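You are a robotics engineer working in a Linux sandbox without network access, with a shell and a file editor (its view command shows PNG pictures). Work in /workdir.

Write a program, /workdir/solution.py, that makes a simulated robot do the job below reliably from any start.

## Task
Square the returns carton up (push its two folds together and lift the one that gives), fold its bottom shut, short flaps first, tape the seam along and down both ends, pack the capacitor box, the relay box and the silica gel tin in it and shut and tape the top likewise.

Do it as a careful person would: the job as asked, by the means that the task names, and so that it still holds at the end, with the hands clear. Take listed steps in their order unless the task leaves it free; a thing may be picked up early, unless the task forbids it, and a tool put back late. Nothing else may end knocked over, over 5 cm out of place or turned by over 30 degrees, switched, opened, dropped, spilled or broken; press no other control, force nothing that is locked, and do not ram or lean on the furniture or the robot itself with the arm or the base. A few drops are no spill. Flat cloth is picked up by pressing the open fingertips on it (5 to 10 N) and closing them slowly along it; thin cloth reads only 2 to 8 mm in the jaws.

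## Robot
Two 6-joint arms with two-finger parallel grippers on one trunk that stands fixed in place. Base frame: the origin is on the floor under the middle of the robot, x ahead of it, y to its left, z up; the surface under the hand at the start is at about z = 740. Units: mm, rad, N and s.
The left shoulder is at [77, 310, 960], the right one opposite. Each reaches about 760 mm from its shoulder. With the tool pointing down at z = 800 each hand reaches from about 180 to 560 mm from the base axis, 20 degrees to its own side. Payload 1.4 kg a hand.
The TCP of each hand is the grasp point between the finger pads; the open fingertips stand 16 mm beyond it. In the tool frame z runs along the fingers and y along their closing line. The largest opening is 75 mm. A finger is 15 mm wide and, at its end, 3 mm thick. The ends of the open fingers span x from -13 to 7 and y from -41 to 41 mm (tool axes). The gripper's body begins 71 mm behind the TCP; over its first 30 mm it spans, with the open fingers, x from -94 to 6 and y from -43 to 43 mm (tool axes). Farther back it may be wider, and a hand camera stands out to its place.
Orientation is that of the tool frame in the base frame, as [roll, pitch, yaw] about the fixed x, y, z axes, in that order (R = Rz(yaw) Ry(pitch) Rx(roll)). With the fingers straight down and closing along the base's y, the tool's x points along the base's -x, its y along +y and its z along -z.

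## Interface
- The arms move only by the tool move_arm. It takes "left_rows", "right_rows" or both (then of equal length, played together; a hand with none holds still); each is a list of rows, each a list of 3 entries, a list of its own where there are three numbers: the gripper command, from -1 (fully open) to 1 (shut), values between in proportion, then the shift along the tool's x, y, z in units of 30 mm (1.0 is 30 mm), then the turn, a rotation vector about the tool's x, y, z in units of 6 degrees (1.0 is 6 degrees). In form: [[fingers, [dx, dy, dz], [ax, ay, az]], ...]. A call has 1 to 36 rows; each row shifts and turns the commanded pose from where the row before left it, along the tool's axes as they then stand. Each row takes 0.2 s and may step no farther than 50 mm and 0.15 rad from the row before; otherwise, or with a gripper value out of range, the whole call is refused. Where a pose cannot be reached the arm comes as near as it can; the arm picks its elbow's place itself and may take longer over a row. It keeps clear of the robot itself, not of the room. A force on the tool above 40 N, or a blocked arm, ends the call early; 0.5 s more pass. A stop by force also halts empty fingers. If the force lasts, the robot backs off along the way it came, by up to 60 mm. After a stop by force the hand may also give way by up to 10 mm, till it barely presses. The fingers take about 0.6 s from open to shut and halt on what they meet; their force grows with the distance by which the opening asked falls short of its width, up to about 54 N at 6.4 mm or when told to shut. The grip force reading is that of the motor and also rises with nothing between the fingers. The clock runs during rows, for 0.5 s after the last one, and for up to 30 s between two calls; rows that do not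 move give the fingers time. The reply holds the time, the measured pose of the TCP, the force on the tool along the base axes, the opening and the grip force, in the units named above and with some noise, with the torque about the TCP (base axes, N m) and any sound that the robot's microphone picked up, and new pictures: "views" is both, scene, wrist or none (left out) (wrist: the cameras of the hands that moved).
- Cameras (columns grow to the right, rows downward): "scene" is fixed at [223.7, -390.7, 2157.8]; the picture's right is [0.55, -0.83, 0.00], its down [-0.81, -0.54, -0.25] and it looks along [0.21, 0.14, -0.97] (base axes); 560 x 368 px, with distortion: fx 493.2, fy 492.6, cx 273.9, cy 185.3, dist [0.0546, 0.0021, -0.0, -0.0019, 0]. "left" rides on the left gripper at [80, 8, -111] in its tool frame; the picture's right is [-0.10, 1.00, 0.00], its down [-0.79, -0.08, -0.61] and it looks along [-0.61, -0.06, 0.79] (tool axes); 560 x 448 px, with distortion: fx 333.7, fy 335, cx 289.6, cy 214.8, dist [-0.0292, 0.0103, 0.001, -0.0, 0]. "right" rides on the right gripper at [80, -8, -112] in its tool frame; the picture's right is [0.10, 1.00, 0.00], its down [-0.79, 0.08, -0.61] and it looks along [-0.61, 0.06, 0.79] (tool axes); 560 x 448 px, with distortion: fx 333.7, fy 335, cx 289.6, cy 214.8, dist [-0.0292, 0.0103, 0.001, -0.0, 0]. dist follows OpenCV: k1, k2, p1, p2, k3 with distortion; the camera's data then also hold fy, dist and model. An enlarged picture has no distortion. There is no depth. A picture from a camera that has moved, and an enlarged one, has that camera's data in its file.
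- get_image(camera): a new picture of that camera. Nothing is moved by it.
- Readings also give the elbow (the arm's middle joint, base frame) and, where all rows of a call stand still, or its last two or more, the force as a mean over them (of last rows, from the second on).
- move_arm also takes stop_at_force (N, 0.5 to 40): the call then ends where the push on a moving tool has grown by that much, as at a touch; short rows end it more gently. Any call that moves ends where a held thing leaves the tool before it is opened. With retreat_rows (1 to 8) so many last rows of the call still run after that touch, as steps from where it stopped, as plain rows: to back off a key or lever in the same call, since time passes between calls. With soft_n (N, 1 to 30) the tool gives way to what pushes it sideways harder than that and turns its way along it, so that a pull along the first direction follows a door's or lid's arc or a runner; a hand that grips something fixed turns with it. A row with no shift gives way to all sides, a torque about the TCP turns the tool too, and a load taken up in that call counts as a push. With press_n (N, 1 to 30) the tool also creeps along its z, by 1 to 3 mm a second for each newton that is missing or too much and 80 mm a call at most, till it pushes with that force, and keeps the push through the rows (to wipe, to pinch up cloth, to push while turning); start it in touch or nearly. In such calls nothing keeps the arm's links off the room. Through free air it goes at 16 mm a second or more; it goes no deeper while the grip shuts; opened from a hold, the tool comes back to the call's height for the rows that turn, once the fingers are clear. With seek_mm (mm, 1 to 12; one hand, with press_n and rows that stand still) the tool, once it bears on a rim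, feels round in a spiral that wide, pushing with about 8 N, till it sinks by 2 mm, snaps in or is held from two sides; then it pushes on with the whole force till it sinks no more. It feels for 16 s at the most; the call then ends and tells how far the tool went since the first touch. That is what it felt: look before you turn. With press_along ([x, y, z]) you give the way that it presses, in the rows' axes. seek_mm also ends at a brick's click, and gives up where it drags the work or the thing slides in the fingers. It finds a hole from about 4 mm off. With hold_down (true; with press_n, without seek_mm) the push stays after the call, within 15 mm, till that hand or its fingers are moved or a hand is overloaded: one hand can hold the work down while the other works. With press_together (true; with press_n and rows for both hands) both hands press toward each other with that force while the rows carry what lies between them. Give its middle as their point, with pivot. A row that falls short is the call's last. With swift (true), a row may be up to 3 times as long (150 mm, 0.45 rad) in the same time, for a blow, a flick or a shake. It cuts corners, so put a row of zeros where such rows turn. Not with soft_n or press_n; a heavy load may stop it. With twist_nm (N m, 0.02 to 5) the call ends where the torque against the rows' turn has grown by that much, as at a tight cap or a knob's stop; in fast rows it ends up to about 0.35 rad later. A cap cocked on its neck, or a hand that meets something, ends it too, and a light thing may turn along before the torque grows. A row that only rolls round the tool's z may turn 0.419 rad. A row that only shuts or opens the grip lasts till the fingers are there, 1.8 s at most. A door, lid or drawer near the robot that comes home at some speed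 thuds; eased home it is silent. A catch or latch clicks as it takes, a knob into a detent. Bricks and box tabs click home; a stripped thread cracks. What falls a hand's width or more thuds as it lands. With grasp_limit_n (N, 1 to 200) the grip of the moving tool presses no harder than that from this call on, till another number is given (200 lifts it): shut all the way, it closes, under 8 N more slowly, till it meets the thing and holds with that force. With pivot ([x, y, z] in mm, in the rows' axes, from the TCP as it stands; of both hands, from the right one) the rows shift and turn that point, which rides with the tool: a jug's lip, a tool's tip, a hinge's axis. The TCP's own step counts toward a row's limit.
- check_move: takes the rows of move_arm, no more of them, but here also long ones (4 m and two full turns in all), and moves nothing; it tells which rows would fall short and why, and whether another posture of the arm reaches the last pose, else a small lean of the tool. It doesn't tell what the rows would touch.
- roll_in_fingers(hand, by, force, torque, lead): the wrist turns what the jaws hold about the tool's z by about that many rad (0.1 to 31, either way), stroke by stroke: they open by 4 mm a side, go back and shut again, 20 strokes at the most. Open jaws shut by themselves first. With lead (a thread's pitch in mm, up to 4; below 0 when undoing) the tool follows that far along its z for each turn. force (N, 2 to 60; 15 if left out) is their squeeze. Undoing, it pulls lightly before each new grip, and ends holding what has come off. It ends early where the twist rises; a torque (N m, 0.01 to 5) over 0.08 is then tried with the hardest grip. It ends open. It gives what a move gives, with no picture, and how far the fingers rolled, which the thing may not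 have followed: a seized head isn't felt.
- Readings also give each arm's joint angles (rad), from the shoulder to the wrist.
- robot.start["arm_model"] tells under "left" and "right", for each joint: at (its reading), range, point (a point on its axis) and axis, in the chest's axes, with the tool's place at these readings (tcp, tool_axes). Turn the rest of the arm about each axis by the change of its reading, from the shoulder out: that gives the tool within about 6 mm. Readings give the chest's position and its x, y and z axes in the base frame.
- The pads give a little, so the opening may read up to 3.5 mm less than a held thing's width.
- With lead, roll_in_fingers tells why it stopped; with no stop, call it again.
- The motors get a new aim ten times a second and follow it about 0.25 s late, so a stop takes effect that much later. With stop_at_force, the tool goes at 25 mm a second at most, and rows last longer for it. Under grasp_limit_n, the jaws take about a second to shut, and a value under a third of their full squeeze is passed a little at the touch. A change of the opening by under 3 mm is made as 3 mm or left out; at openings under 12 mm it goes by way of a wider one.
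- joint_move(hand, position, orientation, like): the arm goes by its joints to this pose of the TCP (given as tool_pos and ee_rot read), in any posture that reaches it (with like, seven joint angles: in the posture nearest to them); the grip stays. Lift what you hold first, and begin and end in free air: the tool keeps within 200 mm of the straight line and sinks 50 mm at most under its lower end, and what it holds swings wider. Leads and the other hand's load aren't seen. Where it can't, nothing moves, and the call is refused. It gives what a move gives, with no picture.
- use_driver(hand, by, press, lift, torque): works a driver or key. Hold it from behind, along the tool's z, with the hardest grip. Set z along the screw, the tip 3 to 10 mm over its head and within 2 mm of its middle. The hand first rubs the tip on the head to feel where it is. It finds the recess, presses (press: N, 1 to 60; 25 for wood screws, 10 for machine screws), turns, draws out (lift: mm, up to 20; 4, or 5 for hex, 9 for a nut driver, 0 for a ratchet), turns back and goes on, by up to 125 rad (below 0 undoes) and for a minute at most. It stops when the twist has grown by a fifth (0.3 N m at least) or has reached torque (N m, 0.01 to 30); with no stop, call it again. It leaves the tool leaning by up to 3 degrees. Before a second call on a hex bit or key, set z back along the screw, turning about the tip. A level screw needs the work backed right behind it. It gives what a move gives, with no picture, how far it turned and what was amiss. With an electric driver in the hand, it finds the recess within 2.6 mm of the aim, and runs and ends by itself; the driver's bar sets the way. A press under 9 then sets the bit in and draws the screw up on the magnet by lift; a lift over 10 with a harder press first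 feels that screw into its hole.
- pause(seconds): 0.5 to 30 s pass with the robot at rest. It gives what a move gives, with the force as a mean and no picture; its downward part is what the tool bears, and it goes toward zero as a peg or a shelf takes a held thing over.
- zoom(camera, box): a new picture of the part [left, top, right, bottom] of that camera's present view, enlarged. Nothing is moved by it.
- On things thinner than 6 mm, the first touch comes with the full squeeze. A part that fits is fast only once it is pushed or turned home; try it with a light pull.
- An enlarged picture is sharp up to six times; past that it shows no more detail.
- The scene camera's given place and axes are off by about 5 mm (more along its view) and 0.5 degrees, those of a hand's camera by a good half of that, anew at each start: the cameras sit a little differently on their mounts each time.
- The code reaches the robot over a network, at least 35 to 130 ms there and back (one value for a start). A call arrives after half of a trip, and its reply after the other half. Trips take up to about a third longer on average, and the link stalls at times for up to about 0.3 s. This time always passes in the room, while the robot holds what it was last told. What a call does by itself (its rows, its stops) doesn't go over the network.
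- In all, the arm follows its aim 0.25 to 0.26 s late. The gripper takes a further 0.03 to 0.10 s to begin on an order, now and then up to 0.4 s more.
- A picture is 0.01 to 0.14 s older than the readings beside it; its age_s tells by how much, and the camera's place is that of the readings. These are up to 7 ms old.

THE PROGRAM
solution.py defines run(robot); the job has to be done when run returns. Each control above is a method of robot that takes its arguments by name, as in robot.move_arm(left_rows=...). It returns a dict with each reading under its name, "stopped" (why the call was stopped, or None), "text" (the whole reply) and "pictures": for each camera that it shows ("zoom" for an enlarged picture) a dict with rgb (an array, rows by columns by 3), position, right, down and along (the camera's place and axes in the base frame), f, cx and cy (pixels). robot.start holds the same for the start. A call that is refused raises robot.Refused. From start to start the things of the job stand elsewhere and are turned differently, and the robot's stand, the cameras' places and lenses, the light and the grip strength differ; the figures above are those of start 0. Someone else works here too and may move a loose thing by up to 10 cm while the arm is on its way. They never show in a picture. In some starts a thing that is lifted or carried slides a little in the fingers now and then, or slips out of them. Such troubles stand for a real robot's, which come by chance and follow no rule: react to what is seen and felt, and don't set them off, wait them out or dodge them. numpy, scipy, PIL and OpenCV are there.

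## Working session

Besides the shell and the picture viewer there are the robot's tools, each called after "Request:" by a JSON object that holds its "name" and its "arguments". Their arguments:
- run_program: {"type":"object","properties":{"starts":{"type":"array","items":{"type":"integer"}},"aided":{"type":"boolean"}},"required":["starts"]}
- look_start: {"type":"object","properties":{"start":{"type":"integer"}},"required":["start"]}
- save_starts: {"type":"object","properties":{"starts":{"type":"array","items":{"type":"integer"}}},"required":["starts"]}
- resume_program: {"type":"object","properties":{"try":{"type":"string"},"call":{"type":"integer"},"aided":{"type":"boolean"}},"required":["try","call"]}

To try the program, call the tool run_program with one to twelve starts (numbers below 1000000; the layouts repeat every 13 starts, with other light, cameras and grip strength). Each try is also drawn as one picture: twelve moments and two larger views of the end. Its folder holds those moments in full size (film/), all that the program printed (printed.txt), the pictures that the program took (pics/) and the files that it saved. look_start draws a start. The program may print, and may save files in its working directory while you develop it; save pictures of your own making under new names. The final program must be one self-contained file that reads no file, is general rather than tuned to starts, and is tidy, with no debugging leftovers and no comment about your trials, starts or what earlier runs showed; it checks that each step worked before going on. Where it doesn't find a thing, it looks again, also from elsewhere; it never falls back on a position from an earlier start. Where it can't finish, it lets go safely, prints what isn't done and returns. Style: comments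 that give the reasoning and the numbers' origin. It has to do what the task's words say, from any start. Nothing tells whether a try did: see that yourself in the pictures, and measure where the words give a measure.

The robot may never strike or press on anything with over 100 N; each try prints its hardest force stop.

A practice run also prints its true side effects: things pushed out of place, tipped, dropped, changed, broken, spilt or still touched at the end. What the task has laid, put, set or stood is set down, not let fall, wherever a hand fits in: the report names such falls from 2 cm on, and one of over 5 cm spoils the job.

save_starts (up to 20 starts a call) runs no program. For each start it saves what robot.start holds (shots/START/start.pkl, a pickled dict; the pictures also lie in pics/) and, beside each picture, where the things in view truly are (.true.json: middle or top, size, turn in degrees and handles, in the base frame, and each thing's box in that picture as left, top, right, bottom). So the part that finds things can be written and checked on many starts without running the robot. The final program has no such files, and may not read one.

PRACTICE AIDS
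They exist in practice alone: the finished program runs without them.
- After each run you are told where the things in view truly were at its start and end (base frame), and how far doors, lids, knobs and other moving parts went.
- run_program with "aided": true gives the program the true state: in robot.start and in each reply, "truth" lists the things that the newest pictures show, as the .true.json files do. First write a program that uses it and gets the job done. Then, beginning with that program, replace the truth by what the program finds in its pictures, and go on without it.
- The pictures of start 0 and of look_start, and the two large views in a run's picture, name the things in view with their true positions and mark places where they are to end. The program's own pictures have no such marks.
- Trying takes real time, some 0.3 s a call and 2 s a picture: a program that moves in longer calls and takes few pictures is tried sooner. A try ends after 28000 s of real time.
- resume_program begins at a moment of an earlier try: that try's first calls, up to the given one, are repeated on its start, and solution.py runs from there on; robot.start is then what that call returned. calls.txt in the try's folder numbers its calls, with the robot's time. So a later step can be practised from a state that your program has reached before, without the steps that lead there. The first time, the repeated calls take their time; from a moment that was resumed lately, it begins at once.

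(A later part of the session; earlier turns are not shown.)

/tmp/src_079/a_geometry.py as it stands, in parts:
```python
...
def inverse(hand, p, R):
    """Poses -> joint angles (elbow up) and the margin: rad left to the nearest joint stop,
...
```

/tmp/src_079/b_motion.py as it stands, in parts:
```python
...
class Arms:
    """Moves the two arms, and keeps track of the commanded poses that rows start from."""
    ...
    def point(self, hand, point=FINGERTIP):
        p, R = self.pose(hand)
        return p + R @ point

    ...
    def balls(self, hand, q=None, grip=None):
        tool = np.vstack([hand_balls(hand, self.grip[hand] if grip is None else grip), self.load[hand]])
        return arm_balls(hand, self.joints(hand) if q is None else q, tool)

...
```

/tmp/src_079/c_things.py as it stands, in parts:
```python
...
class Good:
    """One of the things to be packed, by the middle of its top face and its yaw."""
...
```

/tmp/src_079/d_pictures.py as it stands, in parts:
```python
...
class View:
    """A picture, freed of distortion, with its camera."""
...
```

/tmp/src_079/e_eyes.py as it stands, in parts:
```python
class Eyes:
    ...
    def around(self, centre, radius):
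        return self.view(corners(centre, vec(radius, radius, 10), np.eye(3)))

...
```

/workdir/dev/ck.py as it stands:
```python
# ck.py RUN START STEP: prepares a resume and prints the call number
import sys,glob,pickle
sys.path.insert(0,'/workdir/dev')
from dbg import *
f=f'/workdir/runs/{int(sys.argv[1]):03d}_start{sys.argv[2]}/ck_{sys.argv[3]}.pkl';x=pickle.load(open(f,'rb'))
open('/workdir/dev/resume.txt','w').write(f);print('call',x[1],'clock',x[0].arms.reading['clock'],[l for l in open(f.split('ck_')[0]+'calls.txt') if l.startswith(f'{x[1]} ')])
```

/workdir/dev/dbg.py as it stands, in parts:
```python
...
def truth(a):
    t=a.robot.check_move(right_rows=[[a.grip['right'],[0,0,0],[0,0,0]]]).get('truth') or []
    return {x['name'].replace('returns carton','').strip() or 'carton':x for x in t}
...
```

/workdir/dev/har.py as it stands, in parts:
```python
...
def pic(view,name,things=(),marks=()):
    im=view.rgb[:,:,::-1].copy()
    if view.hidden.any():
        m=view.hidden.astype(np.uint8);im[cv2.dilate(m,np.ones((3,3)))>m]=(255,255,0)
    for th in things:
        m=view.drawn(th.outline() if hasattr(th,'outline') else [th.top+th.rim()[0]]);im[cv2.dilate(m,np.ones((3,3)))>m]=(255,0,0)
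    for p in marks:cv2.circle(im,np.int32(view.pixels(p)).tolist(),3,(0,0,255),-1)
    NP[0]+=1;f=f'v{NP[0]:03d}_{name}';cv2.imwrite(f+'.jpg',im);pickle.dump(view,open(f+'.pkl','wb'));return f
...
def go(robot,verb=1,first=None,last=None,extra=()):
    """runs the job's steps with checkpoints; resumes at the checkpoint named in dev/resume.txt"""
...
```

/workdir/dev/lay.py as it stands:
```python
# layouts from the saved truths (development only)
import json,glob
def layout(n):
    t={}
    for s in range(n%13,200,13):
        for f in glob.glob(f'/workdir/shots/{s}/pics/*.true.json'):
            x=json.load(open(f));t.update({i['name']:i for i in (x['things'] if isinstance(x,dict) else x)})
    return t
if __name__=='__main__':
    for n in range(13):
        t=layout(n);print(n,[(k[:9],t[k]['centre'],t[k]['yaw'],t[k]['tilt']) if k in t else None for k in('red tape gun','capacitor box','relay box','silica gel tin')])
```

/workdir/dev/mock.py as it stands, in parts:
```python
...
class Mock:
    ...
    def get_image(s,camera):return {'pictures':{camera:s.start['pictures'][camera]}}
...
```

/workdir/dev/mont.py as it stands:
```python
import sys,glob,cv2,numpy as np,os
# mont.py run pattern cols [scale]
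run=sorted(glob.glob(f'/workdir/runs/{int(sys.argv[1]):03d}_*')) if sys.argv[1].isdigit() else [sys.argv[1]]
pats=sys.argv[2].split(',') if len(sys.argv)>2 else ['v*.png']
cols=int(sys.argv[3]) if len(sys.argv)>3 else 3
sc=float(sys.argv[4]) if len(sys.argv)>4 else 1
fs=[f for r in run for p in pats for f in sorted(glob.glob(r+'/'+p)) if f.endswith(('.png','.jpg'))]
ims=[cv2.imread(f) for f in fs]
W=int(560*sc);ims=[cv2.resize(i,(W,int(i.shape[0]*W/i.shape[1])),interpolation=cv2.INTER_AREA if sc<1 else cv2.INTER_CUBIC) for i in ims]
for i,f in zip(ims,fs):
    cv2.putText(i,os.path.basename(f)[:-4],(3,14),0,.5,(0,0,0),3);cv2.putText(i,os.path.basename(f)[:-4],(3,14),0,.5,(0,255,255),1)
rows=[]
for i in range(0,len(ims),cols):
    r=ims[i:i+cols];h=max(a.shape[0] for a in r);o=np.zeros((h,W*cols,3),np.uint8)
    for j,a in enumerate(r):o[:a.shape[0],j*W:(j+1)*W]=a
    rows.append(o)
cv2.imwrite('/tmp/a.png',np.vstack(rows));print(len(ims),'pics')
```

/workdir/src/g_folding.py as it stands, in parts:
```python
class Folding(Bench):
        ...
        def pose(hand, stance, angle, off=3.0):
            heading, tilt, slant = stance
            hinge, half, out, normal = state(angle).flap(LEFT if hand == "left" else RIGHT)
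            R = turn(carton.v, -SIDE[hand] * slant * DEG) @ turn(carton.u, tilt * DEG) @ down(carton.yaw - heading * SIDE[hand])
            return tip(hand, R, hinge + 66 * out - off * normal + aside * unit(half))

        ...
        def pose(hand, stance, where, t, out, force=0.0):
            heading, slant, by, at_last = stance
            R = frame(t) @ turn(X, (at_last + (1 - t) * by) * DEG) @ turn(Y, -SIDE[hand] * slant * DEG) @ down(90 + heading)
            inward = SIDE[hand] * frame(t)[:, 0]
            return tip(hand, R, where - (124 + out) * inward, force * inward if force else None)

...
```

View /tmp/a.png

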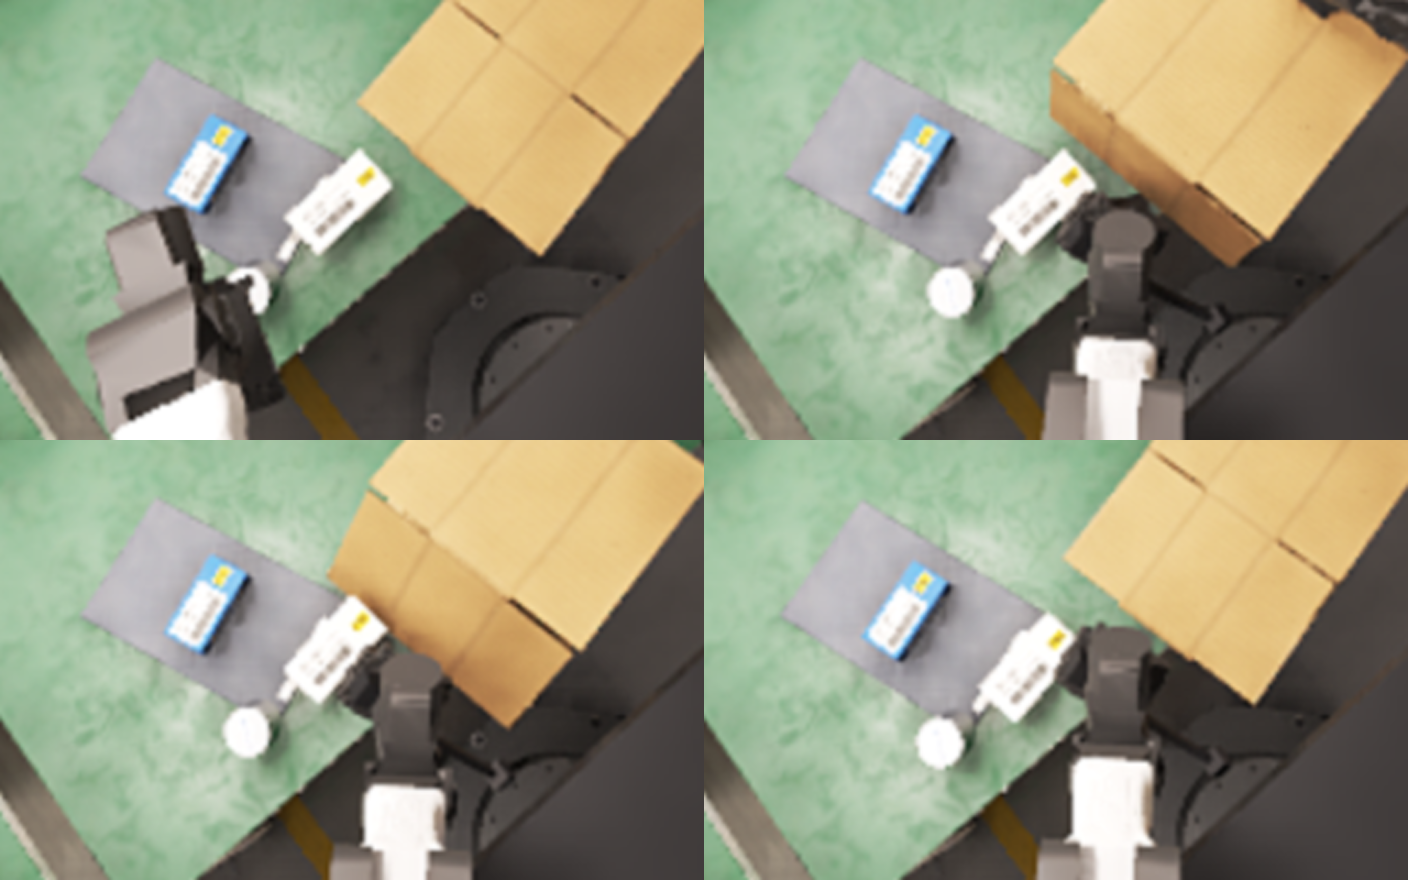

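```bash
cd /workdir; for d in runs/071_start* runs/079_start*; do echo "$(basename $d) $(sed -n '/^== 1/,/^== 2/p' $d/out.txt | awk '/land left/{l=$3} /land right/{r=$3} /lift_fold/{n++; if(n==1){printf "land %s %s ",l,r}; if(n==2||n==3||n==4){sub(/.*lift_fold:[0-9]* /,""); gsub(/t=[0-9]* \| /,""); gsub(/  */," "); if(n==2)printf "%s ",$0; else {match($0,/F=\[[^]]*\]/); printf "%s ",substr($0,RSTART,RLENGTH)}}} /LW=/{if(n>=2&&n<=6){match($0,/LW=[0-9]*/); printf "%s ",substr($0,RSTART+3,RLENGTH-3)}}')"; done | cut -c1-220
```

```text
071_start39 land 741 743 l [359 -74 742] e=[ -3 34 -22] F=[ 1 20 9] | r [ 419 -469 765] e=[ 30 -68 4] F=[ 1 -20 2] 10 F=[-1 6 8] 39 F=[-2 4 4] 117 79 59 59 
071_start40 land 727 741 l [434 -48 731] e=[-14 32 -19] F=[-1 19 9] | r [ 568 -432 764] e=[ 40 -70 6] F=[ 6 -20 2] 10 F=[-5 4 4] 40 F=[-3 2 1] 121 80 64 64 
071_start41 land 753 746 l [ 383 -140 755] e=[ 9 35 -19] F=[ 5 18 9] | r [ 375 -529 766] e=[ 16 -71 3] F=[ -2 -21 2] 10 F=[0 6 5] 39 F=[-1 10 10] 119 79 62 62 
071_start42 land 743 745 l [438 -86 743] e=[ 12 39 -23] F=[-2 22 12] | r [ 524 -484 767] e=[ 33 -76 6] F=[ 5 -22 2] 9 F=[-3 8 10] 39 F=[-1 4 5] 122 82 67 67 
071_start43 land 756 743 l [ 411 -147 756] e=[ 26 40 -20] F=[ 3 20 9] | r [ 455 -536 767] e=[ 28 -75 7] F=[ 1 -20 2] 11 F=[-5 10 11] 40 F=[-3 8 7] 130 83 71 71 
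071_start44 land 757 743 l [449 8 757] e=[ 15 39 -22] F=[ 2 22 11] | r [ 510 -383 765] e=[ 23 -76 2] F=[ 4 -25 3] 10 F=[-4 8 10] 40 F=[-5 12 13] 129 88 77 77 
071_start46 land 749 742 l [437 -55 748] e=[ -3 40 -21] F=[ 0 22 7] | r [ 485 -442 764] e=[ 21 -70 3] F=[ 0 -21 2] 10 F=[-3 10 7] 39 F=[-4 7 8] 121 81 64 64 
071_start47 land 749 743 l [432 -97 750] e=[ 20 37 -21] F=[ 5 21 12] | r [ 461 -491 765] e=[ 23 -76 4] F=[ 0 -22 4] 10 F=[-4 11 11] 40 F=[-4 11 11] 127 85 74 74 
071_start48 
071_start49 land 744 741 l [411 8 745] e=[ -3 41 -22] F=[ 0 23 8] | r [ 407 -390 764] e=[ 9 -70 -1] F=[ -2 -25 3] 10 F=[-4 8 6] 40 F=[-2 9 7] 125 82 71 71 
071_start50 land 746 744 l [425 -67 746] e=[ -5 38 -21] F=[ 0 21 8] | r [ 485 -461 765] e=[ 24 -71 3] F=[ 3 -21 3] 10 F=[-1 7 7] 39 F=[0 4 4] 121 82 64 64 
071_start51 land 744 745 l [475 -4 745] e=[ 29 43 -18] F=[ 0 22 9] | r [ 494 -403 767] e=[ 13 -79 0] F=[ 0 -26 3] 10 F=[-4 10 8] 39 F=[0 3 4] 125 84 70 70 
079_start52 land 741 743 l [360 -82 742] e=[-10 34 -22] F=[-1 20 8] | r [ 428 -477 764] e=[ 32 -69 4] F=[ 3 -22 2] 10 F=[-1 8 7] 39 F=[-4 4 2] 119 81 64 64 
079_start53 land 727 741 STOP l [529 -2 727] e=[0 0 0] F=[-4 2 2] | r [ 491 -419 767] e=[0 0 0] F=[0 0 0] F=[ 1 0 -1] 5 F=[ 0 11 4] 
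079_start54 land 761 743 l [355 -28 763] e=[ 12 40 -21] F=[-6 26 20] | r [ 459 -406 765] e=[ 34 -72 3] F=[ 4 -21 3] 10 F=[-4 7 9] 39 F=[-5 7 8] 82 96 31 31 31 
079_start55 land 744 745 l [447 -83 745] e=[ 25 42 -21] F=[-2 26 14] | r [ 517 -483 768] e=[ 33 -77 7] F=[ 5 -24 2] 10 F=[-5 9 9] 39 F=[1 2 2] 125 86 75 75 
079_start56 land 753 743 l [ 398 -150 755] e=[ 17 36 -22] F=[ 1 21 12] | r [ 442 -540 764] e=[ 24 -76 5] F=[ 2 -20 2] 10 F=[-3 8 7] 40 F=[-2 7 7] 128 87 80 80 
079_start57 land 757 743 l [450 -3 757] e=[ 14 40 -22] F=[ 0 22 14] | r [ 516 -394 765] e=[ 26 -76 2] F=[ 2 -24 3] 10 F=[-5 8 9] 39 F=[-4 9 10] 128 88 80 80 
079_start59 land 749 742 l [435 -60 750] e=[ 0 37 -20] F=[-1 22 8] | r [ 487 -446 762] e=[ 20 -73 1] F=[ 2 -23 2] 9 F=[0 7 8] 39 F=[-3 7 6] 122 82 70 70 
079_start60 land 749 743 l [429 -96 749] e=[ 17 39 -22] F=[ 0 23 12] | r [ 468 -490 766] e=[ 29 -75 5] F=[ 1 -22 4] 11 F=[-4 9 9] 40 F=[-2 7 6] 128 86 79 79 89 89 89 89 89 89 89 89 89 89 89 89 89 89 89 89 89 89 89 89 89 
079_start61 land 745 740 l [ 383 -139 747] e=[ -1 35 -20] F=[-1 20 8] | r [ 435 -530 759] e=[ 23 -71 4] F=[ 2 -21 2] 9 F=[3 6 7] 40 F=[-2 4 4] 115 78 59 59 
079_start62 land 744 741 l [411 8 745] e=[ -1 42 -22] F=[ 4 23 8] | r [ 393 -389 764] e=[ 4 -70 -1] F=[ -2 -25 3] 10 F=[0 9 8] 39 F=[-2 8 7] 125 82 74 74 
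079_start63 land 746 744 l [422 -75 748] e=[ 2 34 -20] F=[ 3 19 10] | r [ 475 -469 765] e=[ 24 -73 3] F=[ 2 -22 2] 10 F=[0 8 6] 39 F=[-1 6 5] 122 82 69 69 
079_start64 land 744 745 l [478 -9 745] e=[ 30 43 -17] F=[ 0 24 8] | r [ 495 -409 767] e=[ 12 -79 0] F=[ -2 -25 3] 10 F=[-4 10 9] 39 F=[-1 3 4] 123 83 70 70 
```

```bash
cd /workdir; python3 dev/ck.py 79 54 1; cat > solution.py <<'E'
import sys; sys.path.insert(0,'/workdir/dev')
from har import *
_m=Arms.move
def split(s,*st,**k):
    if sys._getframe(1).f_code.co_name!='lift_fold' or len(st)<20:return _m(s,*st,**k)
    for i in range(0,len(st),3):
        ok=_m(s,*st[i:i+3],**k);t=truth(s)
        print('     ',s.reading['left_ft_torque'],s.reading['left_joint angles'],[(n[:3],x['centre'],x['yaw'],x['tilt']) for n,x in t.items() if n in Good.SIZES],t.get('left wall',{}).get('now'))
        if i in(0,9,12) or not ok:
            v=J[0].eyes.around(s.point('left')+vec(-40,50,40),110);v.hidden[:]=False;b=s.balls('left',inverse('left',*s.pose('left'))[0]);pic(v,'snap',[],b[0][:36]);pic(View(s.robot.get_image(camera='left')['pictures']['left']),'snapw')
        if not ok:raise SystemExit
    raise SystemExit
Arms.move=split
def run(robot):
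    try:go(robot,last=1)
    except SystemExit:pass
E
```

```text
call 15 clock 23.7 ['15 23.9 s get_image\n']
```

Request:
{"name": "resume_program", "arguments": {"try": "079_start54", "call": 15, "aided": true}}

```text
start 54: the program ran to its end; ended at 95 s after 48 calls; force stops 1, the hardest at 44 N; side effects: w carton right is still touched; w carton left is still touched; picture: runs/080_start54/film.png
truly, at the start (base frame, mm): returns carton middle [487.0, -145.0, 742.0], turned -102.0 degrees; capacitor box middle [422.0, 82.0, 767.0], turned -87.0 degrees; returns carton inside top [443.0, -137.0, 828.0], turned -102.0 degrees; relay box middle [549.0, 168.0, 766.0], turned -68.0 degrees; silica gel tin middle [411.0, 208.0, 770.0], turned -26.0 degrees; returns carton back bottom flap middle [361.0, -293.0, 752.0], turned to 0.0 degrees (shut 90.0, open 0.0); returns carton front bottom flap middle [395.0, -127.0, 742.0], turned to 0.0 degrees (shut 90.0, open 0.0); returns carton left bottom flap middle [406.0, -93.0, 749.0], turned to 0.0 degrees (shut 90.0, open 0.0); returns carton back wall middle [453.0, -312.0, 752.0], turned to 178.0 degrees (shut 90.0, open 0.0); returns carton left wall middle [494.0, -111.0, 749.0], turned to 2.0 degrees (shut 90.0, open 0.0); returns carton back top flap middle [545.0, -331.0, 752.0], turned to 0.0 degrees (shut 90.0, open 0.0); returns carton front top flap middle [579.0, -164.0, 742.0], turned to 0.0 degrees (shut 90.0, open 0.0); returns carton left top flap middle [582.0, -129.0, 749.0], turned to 0.0 degrees (shut 90.0, open 0.0); returns board middle [547.0, 168.0, 744.0], turned -68.0 degrees
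truly, at the end (base frame, mm): returns carton middle [387.0, -130.0, 743.0], turned -80.0 degrees; capacitor box middle [422.0, 82.0, 767.0], turned -87.0 degrees; relay box middle [549.0, 168.0, 766.0], turned -68.0 degrees; silica gel tin middle [411.0, 208.0, 770.0], turned -26.0 degrees; returns carton left wall middle [363.0, 0.0, 830.0], turned to 98.0 degrees (shut 90.0, open 0.0); returns carton right wall middle [407.0, -239.0, 828.0], turned to 98.0 degrees (shut 90.0, open 0.0); returns carton left bottom flap middle [274.0, -16.0, 831.0], turned to 0.4 degrees (shut 90.0, open 0.0); returns carton right bottom flap middle [319.0, -256.0, 829.0], turned to -0.0 degrees (shut 90.0, open 0.0); returns carton back wall middle [383.0, -108.0, 915.0], turned to 82.0 degrees (shut 90.0, open 0.0); returns carton left top flap middle [451.0, 17.0, 830.0], turned to -0.0 degrees (shut 90.0, open 0.0); returns carton right top flap middle [496.0, -223.0, 828.0], turned to -0.1 degrees (shut 90.0, open 0.0); returns carton back bottom flap middle [291.0, -125.0, 916.0], turned to -0.0 degrees (shut 90.0, open 0.0); returns carton front bottom flap middle [294.0, -147.0, 744.0], turned to 0.1 degrees (shut 90.0, open 0.0); returns carton back top flap middle [476.0, -91.0, 915.0], turned to 0.4 degrees (shut 90.0, open 0.0); returns carton front top flap middle [479.0, -113.0, 743.0], turned to 0.2 degrees (shut 90.0, open 0.0); returns board middle [547.0, 168.0, 744.0], turned -68.0 degrees
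truly, parts that move: returns carton back bottom flap turns from 90 (shut) to 0 (open) degrees: 0 at the start, 0 to 0 on the way, -0 at the end; returns carton front bottom flap turns from 90 (shut) to 0 (open) degrees: 0 at the start, -0.7 to 0.1 on the way, 0.1 at the end; returns carton left bottom flap turns from 90 (shut) to 0 (open) degrees: 0 at the start, 0 to 1 on the way, 0.4 at the end; returns carton back wall turns from 90 (shut) to 0 (open) degrees: 178 at the start, 82 to 178 on the way, 82 at the end; returns carton left wall turns from 90 (shut) to 0 (open) degrees: 2 at the start, 2 to 98 on the way, 98 at the end; returns carton back top flap turns from 90 (shut) to 0 (open) degrees: 0 at the start, 0 to 0.5 on the way, 0.4 at the end; returns carton front top flap turns from 90 (shut) to 0 (open) degrees: 0 at the start, 0 to 0.2 on the way, 0.2 at the end; returns carton left top flap turns from 90 (shut) to 0 (open) degrees: 0 at the start, 0 to 0 on the way, -0 at the end
```

```bash
cd /workdir; tail -22 runs/080_start54/out.txt | cut -c1-260; python3 dev/mont.py 80 '*snap*.jpg' 4 0.7
```

```text
  split:5 STOP t=65 | l [363 -11 761] e=[0 0 0] F=[-4  4  5]
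   land left 761
  split:5 STOP t=69 | r [ 444 -466  743] e=[0 0 0] F=[ 2 -1  2]
   land right 743
  split:5 t=73 | l [353 -23 764] e=[ 0 10 -6] F=[-1  2 -1] | r [ 443 -416  742] e=[  7 -25   3] F=[ 1 -8  4]
  split:5 t=79 | l [355 -28 763] e=[ 12  40 -22] F=[-8 24 19] | r [ 460 -405  764] e=[ 34 -71   2] F=[  5 -22   2]
  split:5 t=83 | l [355 -23 761] e=[-2  7 -2] F=[-5  6 10] | r [ 440 -380  847] e=[ 10 -21   5] F=[ 3 -5  1]
  split:7 t=84 | l [356 -23 760] e=[-2  5 -1] F=[-6  7  9] | r [ 437 -362  866] e=[ 10 -18   4] F=[ 2 -5  3]
      [0.08, 0.08, 0.0] [0.836, 0.545, 0.0, 2.367, -0.536, 1.785, 1.094] [('cap', [422.0, 82.0, 767.0], -87.0, 8), ('rel', [549.0, 168.0, 766.0], -68.0, 0), ('sil', [411.0, 208.0, 770.0], -26.0, 18)] 48.3
  split:7 t=86 | l [356 -22 760] e=[-2  4 -1] F=[-7  9 16] | r [ 434 -341  884] e=[ 10 -16   5] F=[ 3 -5  3]
      [0.14, 0.14, -0.01] [0.836, 0.548, 0.0, 2.367, -0.538, 1.785, 1.094] [('cap', [422.0, 82.0, 767.0], -87.0, 8), ('rel', [549.0, 168.0, 766.0], -68.0, 0), ('sil', [411.0, 208.0, 770.0], -26.0, 18)] 57.8
  split:7 t=88 | l [356 -21 760] e=[-1  4  0] F=[-8  9 18] | r [ 429 -318  898] e=[  9 -13   6] F=[ 2 -4  5]
      [0.19, 0.14, 0.03] [0.824, 0.553, 0.0, 2.395, -0.6, 1.765, 1.096] [('cap', [422.0, 82.0, 767.0], -87.0, 8), ('rel', [549.0, 168.0, 766.0], -68.0, 0), ('sil', [411.0, 208.0, 770.0], -26.0, 18)] 67.1
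  split:7 t=90 | l [355 -21 760] e=[-3  2  1] F=[-14  17  27] | r [ 425 -293  907] e=[  9 -11   7] F=[ 2 -2  4]
      [0.3, 0.22, -0.06] [0.815, 0.571, 0.0, 2.433, -0.7, 1.742, 1.107] [('cap', [422.0, 82.0, 767.0], -87.0, 8), ('rel', [549.0, 168.0, 766.0], -68.0, 0), ('sil', [411.0, 208.0, 770.0], -26.0, 18)] 76.3
  split:7 t=92 | l [355 -21 761] e=[-3  3  2] F=[-15  18  29] | r [ 419 -266  913] e=[  8 -10   7] F=[ 1 -2  6]
      [0.32, 0.25, -0.03] [0.801, 0.59, 0.0, 2.468, -0.796, 1.707, 1.117] [('cap', [422.0, 82.0, 767.0], -87.0, 8), ('rel', [549.0, 168.0, 766.0], -68.0, 0), ('sil', [411.0, 208.0, 770.0], -26.0, 18)] 85.9
  split:7 t=93 | l [354 -20 761] e=[-4  3  3] F=[-17  20  28] | r [ 412 -235  909] e=[ 5 -4  3] F=[ 2 -1  3]
      [0.29, 0.25, -0.09] [0.787, 0.616, 0.0, 2.499, -0.895, 1.677, 1.131] [('cap', [422.0, 82.0, 767.0], -87.0, 8), ('rel', [549.0, 168.0, 766.0], -68.0, 0), ('sil', [411.0, 208.0, 770.0], -26.0, 18)] 97.5
   | stopped in row 2 (left hand): the force on the tool passed its limit at 44 N (the readings are from after the stop); the commanded pose is now the measured one
  split:7 STOP t=94 | l [354 -20 763] e=[0 0 0] F=[-4  7  8] | r [ 413 -234  909] e=[0 0 0] F=[ 2  0 -1]
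      [0.06, 0.09, -0.06] [0.782, 0.618, 0.0, 2.508, -0.913, 1.662, 1.133] [('cap', [422.0, 82.0, 767.0], -87.0, 8), ('rel', [549.0, 168.0, 766.0], -68.0, 0), ('sil', [411.0, 208.0, 770.0], -26.0, 18)] 98.0
8 pics
```

View /tmp/a.png

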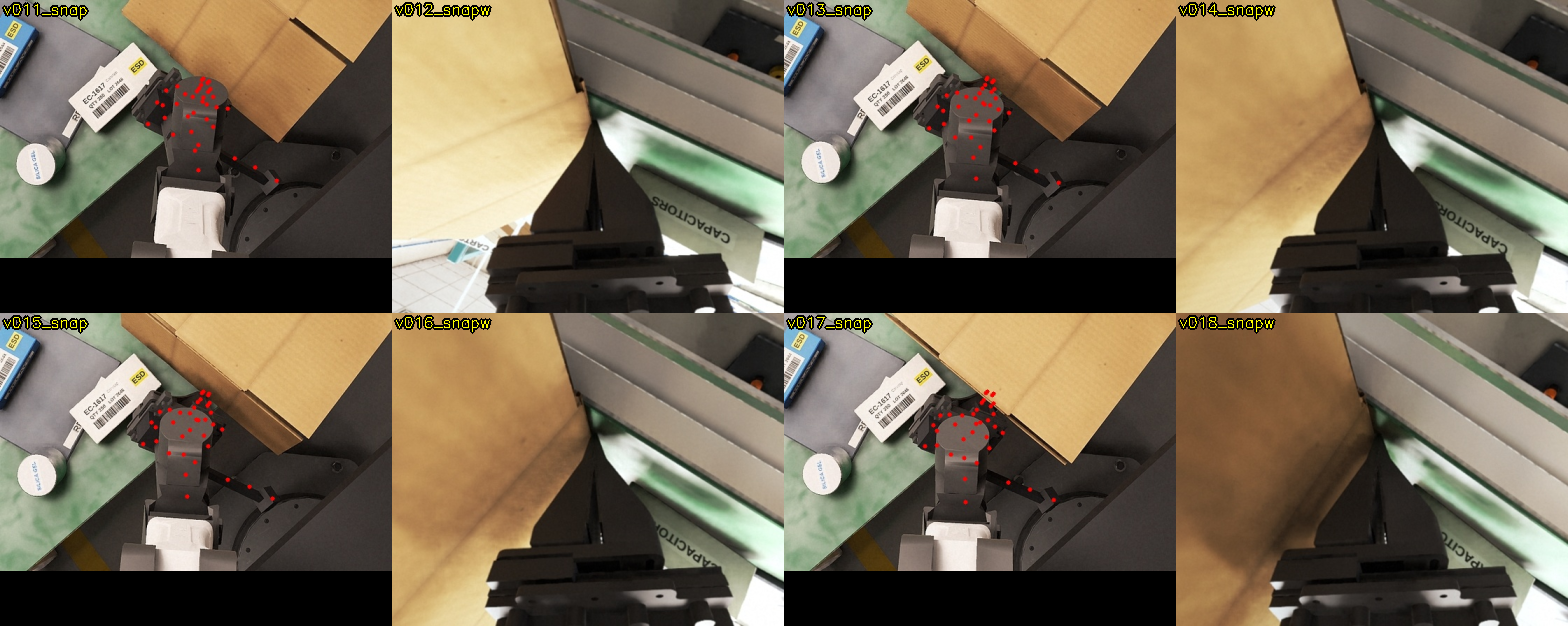

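```bash
cd /workdir; sed -n '/^== 7/,$p' runs/079_start57/out.txt | grep -v "^   fit\|back_off\|land" | head -120 | cut -c1-190
```

```text
== 7 tape the bottom call=109 t=285 real=613 cpu=11
  shove C(450,-180,y39,p90,s87) -> C(450,-180,y39,p90,s87) [(array([-124.,  -36.,  151.]), array([ 0.8,  0. , -0.6])), (array([124., -36., 151.]), array([-0.6,  0.7, -0.4]))]
  slide:185 t=293 | l [447 -78 889] e=[  2  11 -10] F=[0 9 1] | r [ 450 -326  894] e=[ 10 -17  -5] F=[  0 -10  -1]
  slide:190 t=294 | l [447 -78 889] e=[  2  11 -10] F=[0 9 0] | r [ 450 -326  894] e=[ 10 -17  -5] F=[  1 -10  -1]
  slide:190 t=296 | l [429 -79 889] e=[  1   9 -10] F=[2 7 1] | r [ 460 -327  892] e=[ 11 -17  -7] F=[-1 -6  0]
  slide:190 t=297 | l [409 -80 887] e=[ -1  10 -11] F=[2 4 1] | r [ 468 -323  895] e=[ 11 -15  -6] F=[-1 -4 -1]
  slide:190 t=298 | l [390 -84 887] e=[ -4   9 -13] F=[1 4 0] | r [ 477 -318  893] e=[ 10 -12  -7] F=[ 0 -4  1]
  slide:190 t=300 | l [373 -89 887] e=[ -6  10 -15] F=[ 0  3 -1] | r [ 485 -312  893] e=[ 9 -9 -6] F=[ 1 -3  0]
  slide:190 t=301 | l [357 -96 887] e=[ -7   9 -17] F=[-1  2 -1] | r [ 494 -305  893] e=[ 9 -7 -5] F=[ 0 -2  0]
  slide:190 t=303 | l [ 343 -103  889] e=[ -7   9 -17] F=[-2  4 -1] | r [ 501 -296  892] e=[ 9 -5 -5] F=[ 0 -1 -1]
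  slide:190 t=304 | l [ 342 -104  889] e=[ -8   9 -17] F=[-2  3 -2] | r [ 502 -296  893] e=[ 9 -5 -5] F=[ 1 -2 -1]
  slide:199 t=305 | l [ 342 -104  889] e=[ -7  10 -18] F=[-2  3 -1] | r [ 503 -296  894] e=[ 9 -5 -5] F=[ 1 -2 -1]
WARN reach right 0.01 [-20.5  59.2  49.   87.4  63.1 -76.2]
  slide:203 t=307 | l [325 -82 887] e=[ 0  1 -2] F=[ 0 -1 -1] | r [ 520 -315  894] e=[0 2 0] F=[-4  4  0]
  look t=311 C(450,-181,y39,p90,s87)
   T  KBF=42 [ 380 -234  876] y40 t90 mid=[ 448. -179.] FBF=29 LBF=86 LTF=-10 LW=89 RBF=88
  take_gun:13 t=317 | r [ 507 -612  756] e=[0 2 1] F=[0 0 1] w=59.8
  take_gun:14 t=319 | r [ 507 -613  755] e=[0 1 0] F=[0 1 1] w=21.9
  take_gun:16 t=320 | r [ 498 -609  773] e=[-9  5 -9] F=[ 0  0 -4] w=21.9
  carry_gun:42 t=324 | r [ 406 -585  778] e=[-4 -5 -5] F=[ 2 -1 -5] w=21.9
WARN hits right -3 ball 40 row 6 of 7
  put_gun:24 t=326 | r [ 411 -582  753] e=[ 1 -2  1] F=[ 1 -2  3] w=21.9
   T  KBF=42 [ 380 -234  876] y40 t90 mid=[ 448. -179.] FBF=29 LBF=86 LTF=-10 LW=89 gun[ 259. -239. -160.] y50 t0 RBF=88
WARN hits right -3 ball 40 row 0 of 1
  put_gun:25 t=328 | r [ 410 -582  752] e=[ 0 -2  1] F=[1 0 0] w=59.8
   T  KBF=42 [ 380 -234  876] y40 t90 mid=[ 448. -179.] FBF=29 LBF=86 LTF=-10 LW=89 gun[ 259. -239. -160.] y50 t0 RBF=88
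  put_gun:28 t=329 | r [ 410 -579  824] e=[ 0  1 -1] F=[-1  0 -1] w=59.8
   T  KBF=42 [ 380 -234  876] y40 t90 mid=[ 448. -179.] FBF=29 LBF=86 LTF=-10 LW=89 RBF=88
  tape:68 t=339 | l [ 448 -149  928] e=[ 41 -23  43] F=[-2  2 21]
   T  KBF=80 [ 373 -242  876] y40 t90 mid=[ 440. -187.] FBF=29 LBF=91 LTF=-10 LW=89 RBF=89
  take_gun:13 t=348 | r [ 402 -591  752] e=[1 2 1] F=[-1  1  1] w=59.8
  take_gun:14 t=350 | r [ 402 -591  751] e=[1 2 0] F=[ 1 -1  1] w=21.9
  take_gun:16 t=351 | r [ 399 -597  772] e=[-1 -4 -7] F=[ 1 -1 -5] w=21.9
       [172 -64  -8] short [ 7. -2. -5.] F [2. 1. 1.] trim [0. 0. 0.] err [0. 0. 0.] 0
       [146 -64  -8] short [0. 9. 3.] F [1. 2. 1.] trim [  7. -11.  -5.] err [ 0. -9.  0.] 0
       [136 -64  -8] short [ 5.  3. -4.] F [ 5.  0. -0.] trim [  7. -11.  -5.] err [ 0. -9.  0.] 0
       [136 -62  -8] short [ 2. -0. -2.] F [ 3. -1. -0.] trim [ 7. -8. -8.] err [-4. -9.  0.] 0
       [136 -50  -8] short [ 1. -2. -2.] F [ 5.  1. -0.] trim [ 7. -9. -8.] err [-5. -9.  0.] 0
       [136 -38  -8] short [ 0.  1. -2.] F [ 3. -0. -0.] trim [  7. -10.  -9.] err [-5. -9.  0.] 0
       [136 -26  -8] short [0. 0. 0.] F [ 4. -0. -1.] trim [  7.  -9. -10.] err [-6. -9.  0.] 0
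       [136 -64  -8] short [ 1. -2. -3.] F [ 4. -2. -0.] trim [  7.  -9. -10.] err [-6. -9.  0.] 0
       [136 -62  -8] short [ 0. -1. -1.] F [6. 1. 1.] trim [  7. -11. -12.] err [-6. -9.  0.] 0
       [136 -50  -8] short [ 0. -0.  1.] F [ 4.  0. -1.] trim [  7. -12. -12.] err [-7. -9.  0.] 0
       [136 -38  -8] short [0. 0. 1.] F [ 5.  0. -1.] trim [  7. -12. -11.] err [-7. -9.  0.] 0
       [136 -26  -8] short [ 0. -1.  0.] F [ 5. -0. -2.] trim [  7. -11. -11.] err [-7. -9.  0.] 0
       [136 -64  -8] short [ 1.  0. -3.] F [ 5. -0.  1.] trim [  7. -12. -11.] err [-7. -9.  0.] 0
       [136 -62  -8] short [ 1.  0. -1.] F [7. 0. 1.] trim [  7. -12. -12.] err [-8. -9.  0.] 0
       [136 -50  -8] short [ 1. -0.  2.] F [ 5.  2. -1.] trim [  7. -12. -13.] err [-8. -9.  0.] 0
       [136 -38  -8] short [ 0. -1.  0.] F [ 6. -0. -2.] trim [  7. -12. -11.] err [-8. -9.  0.] 0
       [136 -26  -8] short [ 0. -1. -0.] F [ 6.  0. -1.] trim [  7. -12. -11.] err [-9. -9.  0.] 0
       [136 -14  -8] short [ 1.  1. -1.] F [ 7.  1. -1.] trim [  7. -13. -11.] err [-9. -9.  0.] 0
       [136  -3  -8] short [ 2. -2. -3.] F [ 6. -1.  3.] trim [  7. -12. -12.] err [-9. -9.  0.] 0
       [110  22   0] short [-21.   9.   2.] F [5. 2. 1.] trim [  7. -14.  -5.] err [-11.  -9.   0.] 0
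       [110  12   2] short [-20.  11.   4.] F [ 5. -0.  2.] trim [  7. -14.  -5.] err [-11.  -9.   0.] 0
       [110  12   2] short [-20.   1.   2.] F [ 4. -0.  2.] trim [-4. -5. -5.] err [-11.  -9.  -3.] 0
       [90 12  8] short [-38.   3.  -1.] F [ 7. -1. -1.] trim [-14.  -4.  -5.] err [-11.  -9.  -4.] 0
       [68 12  8] short [-46.  10.  -3.] F [ 9. -1.  2.] trim [-25.  -2.  -5.] err [-11.  -9.  -3.] 0
Trying to tape the bottom: the roller has lost its way on the carton.
WARN hits right -3 ball 40 row 8 of 9
  put_gun:24 t=424 | r [ 403 -592  751] e=[2 1 3] F=[-2  1  2] w=21.9
   T  KBF=45 [ 349 -227  876] y35 t90 mid=[ 422. -180.] FBF=29 LBF=88 LTF=-10 LW=88 gun[ 259. -240. -160.] y50 t0 RBF=89
WARN hits right -3 ball 40 row 0 of 1
  put_gun:25 t=426 | r [ 403 -591  749] e=[1 2 2] F=[-1  1  1] w=59.8
   T  KBF=45 [ 349 -227  876] y35 t90 mid=[ 422. -180.] FBF=29 LBF=88 LTF=-10 LW=88 gun[ 259. -240. -160.] y50 t0 RBF=89
  put_gun:28 t=428 | r [ 401 -590  820] e=[ 0  3 -1] F=[0 0 0] w=59.8
   T  KBF=45 [ 349 -227  876] y35 t90 mid=[ 422. -180.] FBF=29 LBF=88 LTF=-10 LW=88 RBF=89
  look t=430 C(423,-180,y35,p90,s87)
   T  KBF=45 [ 349 -227  876] y35 t90 mid=[ 422. -180.] FBF=29 LBF=88 LTF=-10 LW=88 RBF=89
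  shove C(450,-180,y39,p90,s87) -> C(450,-180,y39,p90,s87) [(array([-124.,  -67.,  151.]), array([ 0.8,  0. , -0.6])), (array([124., -67., 151.]), array([-0.6,  0.7, -0.4]))]
  slide:185 t=442 | l [ 300 -112  889] e=[ -7   9 -13] F=[-4  7  2] | r [ 441 -319  890] e=[ 9 -4  4] F=[ 4 -8  1]
  slide:190 t=443 | l [ 300 -112  889] e=[ -7   9 -13] F=[-5  7  2] | r [ 441 -319  890] e=[ 9 -4  4] F=[ 4 -8  2]
  slide:190 t=444 | l [ 309 -117  887] e=[ -9   9 -15] F=[-6  7  2] | r [ 459 -316  890] e=[ 9 -2  4] F=[ 5 -7  0]
  slide:190 t=446 | l [ 322 -120  888] e=[ -9  10 -16] F=[-4  5 -1] | r [ 476 -316  890] e=[ 8 -2  4] F=[ 1 -3  2]
  slide:190 t=447 | l [ 322 -121  887] e=[ -9  10 -17] F=[-3  6  0] | r [ 477 -316  890] e=[ 8 -2  4] F=[ 2 -3  0]
  slide:199 t=448 | l [ 322 -121  888] e=[ -9  11 -17] F=[-4  5 -2] | r [ 477 -317  890] e=[ 7 -2  3] F=[ 2 -2  0]
  slide:203 t=450 | l [307 -99 887] e=[2 1 0] F=[ 1 -1  0] | r [ 496 -337  892] e=[1 2 2] F=[0 0 0]
  look t=454 C(450,-182,y40,p90,s87)
   T  KBF=45 [ 380 -235  876] y41 t90 mid=[ 448. -180.] FBF=29 LBF=88 LTF=-10 LW=88
  tape:68 t=465 | l [ 445 -144  926] e=[ 40 -17  41] F=[-1  2 21]
   T  KBF=51 [ 366 -247  876] y42 t90 mid=[ 433. -191.] FBF=28 LBF=95 LTF=-10 LW=88 RBF=89
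  take_gun:13 t=471 | r [ 400 -592  751] e=[0 2 0] F=[-1  2  0] w=59.8
  take_gun:14 t=473 | r [ 401 -592  751] e=[1 1 1] F=[-1  0 -1] w=21.9
  take_gun:16 t=474 | r [ 397 -597  772] e=[-2 -3 -6] F=[ 2 -2 -5] w=21.9
       [172 -64  -8] short [ 7. -1. -5.] F [-1. -1.  1.] trim [0. 0. 0.] err [0. 0. 0.] 0
       [146 -64  -8] short [1. 9. 2.] F [2. 2. 1.] trim [  7. -10.  -5.] err [ 0. -9.  0.] 0
       [136 -64  -8] short [ 7.  3. -4.] F [ 7.  0. -0.] trim [  7. -10.  -5.] err [ 0. -9.  0.] 0
       [136 -62  -8] short [ 2. -1. -3.] F [ 6. -0.  1.] trim [ 7. -7. -7.] err [-5. -9.  0.] 0
       [136 -50  -8] short [ 1. -3. -2.] F [6. 2. 0.] trim [ 7. -8. -8.] err [-6. -9.  0.] 0
       [136 -38  -8] short [ 1. -2. -2.] F [ 5.  0. -1.] trim [  7. -10. -10.] err [-7. -9.  0.] 0
       [136 -26  -8] short [ 0.  0. -1.] F [ 5.  1. -2.] trim [  7. -12. -10.] err [-7. -9.  0.] 0
       [136 -64  -8] short [ 1.  1. -3.] F [ 6. -1.  1.] trim [  7. -11. -11.] err [-8. -9.  0.] 0
       [136 -62  -8] short [ 0.  0. -0.] F [ 4. -1.  1.] trim [  7. -11. -12.] err [-8. -9.  0.] 0
       [136 -50  -8] short [0. 0. 1.] F [ 6.  0. -2.] trim [  7. -10. -12.] err [-8. -9.  0.] 0
       [136 -38  -8] short [ 0.  0. -0.] F [ 5. -0. -1.] trim [  7. -10. -12.] err [-8. -9.  0.] 0
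       [136 -26  -8] short [ 0. -0. -0.] F [ 6.  0. -2.] trim [  7. -10. -12.] err [-9. -9.  0.] 0
       [136 -64  -8] short [ 1. -1. -3.] F [ 6. -0. -0.] trim [  7. -10. -12.] err [-9. -9.  0.] 0
       [136 -62  -8] short [ 0. -1. -1.] F [8. 1. 0.] trim [  7. -12. -14.] err [-9. -9.  0.] 0
       [136 -50  -8] short [ 1. -0.  2.] F [ 6.  1. -2.] trim [  7. -12. -14.] err [-10.  -9.   0.] 0
       [136 -38  -8] short [ 1. -0. -0.] F [ 5.  0. -1.] trim [  7. -13. -13.] err [-10.  -9.   0.] 0
       [136 -26  -8] short [ 0. -1.  1.] F [ 6. -0. -1.] trim [  7. -13. -13.] err [-11.  -9.   0.] 0
       [136 -14  -8] short [ 0.  0. -0.] F [ 6. -1. -1.] trim [  7. -14. -13.] err [-11.  -9.   0.] 0
       [136  -3  -8] short [ 2. -1. -3.] F [ 6. -0.  2.] trim [  7. -14. -13.] err [-11.  -9.   0.] 0
       [110  22   0] short [-17.  12.   1.] F [ 5.  0. -0.] trim [  7. -15.  -5.] err [-12.  -9.   0.] 0
       [110  12   2] short [-18.  13.   2.] F [5. 1. 2.] trim [  7. -15.  -5.] err [-12.  -9.   0.] 0
       [110  12   2] short [-18.   1.   2.] F [ 5. -1.  5.] trim [-2. -4. -5.] err [-12.  -9.  -1.] 0
       [90 12  8] short [-40.   5.  -2.] F [9. 1. 1.] trim [-11.  -3.  -5.] err [-12.  -9.  -3.] 0
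       [68 12  8] short [-45.   6.  -6.] F [10. -2.  2.] trim [-25.   1.  -5.] err [-12.  -9.  -1.] 0
Trying to tape the bottom: the roller has lost its way on the carton.
WARN hits right -3 ball 40 row 8 of 9
  put_gun:24 t=548 | r [ 402 -593  751] e=[2 0 3] F=[-2  1  4] w=21.9
   T  KBF=45 [ 334 -218  876] y29 t90 mid=[ 412. -179.] FBF=28 LBF=88 LTF=-10 LW=88 gun[ 253. -245. -160.] y49 t0 RBF=89
WARN hits right -3 ball 40 row 0 of 1
  put_gun:25 t=551 | r [ 402 -594  752] e=[2 0 4] F=[0 0 1] w=59.8
   T  KBF=45 [ 334 -218  876] y29 t90 mid=[ 412. -179.] FBF=28 LBF=88 LTF=-10 LW=88 gun[ 253. -245. -160.] y50 t0 RBF=89
  put_gun:28 t=552 | r [ 400 -592  820] e=[ 1  1 -1] F=[0 0 0] w=59.8
   T  KBF=45 [ 334 -218  876] y29 t90 mid=[ 412. -179.] FBF=28 LBF=88 LTF=-10 LW=88 RBF=89
  look t=555 C(414,-180,y28,p90,s87)
   T  KBF=45 [ 334 -218  876] y29 t90 mid=[ 412. -179.] FBF=28 LBF=88 LTF=-10 LW=88 RBF=89
  shove C(450,-180,y39,p90,s87) -> C(450,-180,y39,p90,s87) [(array([-124.,  -67.,  151.]), array([ 0.8,  0. , -0.6])), (array([124., -67., 151.]), array([-0.6,  0.7, -0.4]))]
  slide:185 t=567 | l [ 297 -100  890] e=[ -7   9 -11] F=[-4  7  1] | r [ 416 -319  891] e=[ 8 -4  4] F=[ 4 -6  1]
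```

```bash
cd /workdir; sed -n '/^== 5/,/^== 7/p' runs/079_start57/out.txt | grep -v "^   fit\|back_off\|land" | cut -c1-170; for d in runs/071_start* runs/079_start*; do echo -n "$(basename $d): "; awk '/^== 7|^== 15/{print t} /^   T/{t=$0}' $d/out.txt | grep -o "[KF][BT]F=[0-9-]*" | tr '\n' ' '; echo; done
```

```text
== 5 fold the bottom's far flap call=75 t=195 real=414 cpu=9
  take_flaps:104 t=202 | l [ 529 -112  990] e=[-1  1  1] F=[-3  1  0] w=56.6
  take_flaps:105 t=204 | l [ 529 -112  990] e=[-1  1  0] F=[0 0 0] w=2.8
  fold_long_flap:229 t=213 | r [ 430 -139  916] e=[5 1 5] F=[0 0 3]
  bend:215 t=216 | l [ 484 -117  971] e=[ 0 -1  6] F=[ 2 -1  1] w=2.8
   T  KBF=50 [ 360 -202  876] y3 t90 mid=[ 447. -200.] LBF=102 LW=88 RBF=103
  fold_long_flap:231 t=219 | r [ 425 -139  967] e=[ 1  0 -1] F=[-1  0 -1]
  bend:215 t=227 | l [ 465 -119  967] e=[-3 -3 37] F=[-3  6 20] w=3.7
   T  KBF=76 [ 360 -208  890] y1 t82 mid=[ 447. -209.] FTF=-9 LBF=95 LW=88 RBF=89
  bend:215 t=242 | l [ 482 -117  970] e=[-1 -1  2] F=[ 0 -1  1] w=2.8
   T  KBF=53 [ 357 -212  877] y2 t90 mid=[ 444. -206.] LBF=89 LW=92 RBF=86
  leave_flaps:114 t=243 | l [ 481 -117  969] e=[-1 -1  2] F=[1 0 0] w=29.7
  leave_flaps:115 t=245 | l [466 -60 975] e=[-1  0 -2] F=[ 1 -1  0] w=29.7
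  look t=249 C(448,-210,y3,p90,s92)
   T  KBF=44 [ 357 -211  876] y3 t90 mid=[ 444. -204.] LBF=89 LW=92 RBF=85
== 6 fold the bottom's near flap call=95 t=249 real=539 cpu=10
  take_flaps:104 t=255 | l [ 357 -129  989] e=[ 0  0 -1] F=[-1  1  1] w=56.8
  take_flaps:105 t=258 | l [ 357 -129  990] e=[0 0 0] F=[1 0 1] w=2.5
  bend:215 t=264 | l [ 435 -130  970] e=[16 -4 39] F=[ 2  3 20] w=2.8
   T  KBF=42 [ 417 -243  916] y5 t94 mid=[ 504. -234.] FBF=50 LBF=88 LTF=-24 LW=91 RBF=88
  bend:215 t=278 | l [ 408 -128  976] e=[ 3 -1  8] F=[ 2 -2  2] w=2.5
   T  KBF=42 [ 387 -220  878] y4 t90 mid=[ 474. -215.] FBF=45 LBF=88 LTF=-10 LW=89 RBF=88
  leave_flaps:114 t=280 | l [ 406 -127  970] e=[1 0 3] F=[1 0 1] w=29.9
  leave_flaps:115 t=282 | l [415 -71 976] e=[ 1  0 -2] F=[ 1 -1 -2] w=29.7
  look t=285 C(484,-205,y-1,p90,s87)
   T  KBF=42 [ 393 -203  876] y-1 t90 mid=[ 480. -206.] FBF=29 LBF=87 LTF=-10 LW=89 RBF=88
== 7 tape the bottom call=109 t=285 real=613 cpu=11
071_start39: KBF=45 FBF=47 
071_start40: 
071_start41: 
071_start42: 
071_start43: 
071_start44: KBF=41 FBF=44 
071_start46: 
071_start47: 
071_start48: 
071_start49: 
071_start50: 
071_start51: 
079_start52: 
079_start53: 
079_start54: 
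079_start55: 
079_start56: 
079_start57: KBF=42 FBF=29 
079_start59: 
079_start60: KBF=44 FBF=46 KBF=89 KTF=45 FBF=90 FTF=47 
079_start61: 
079_start62: KBF=44 FBF=46 
079_start63: 
079_start64: 
```

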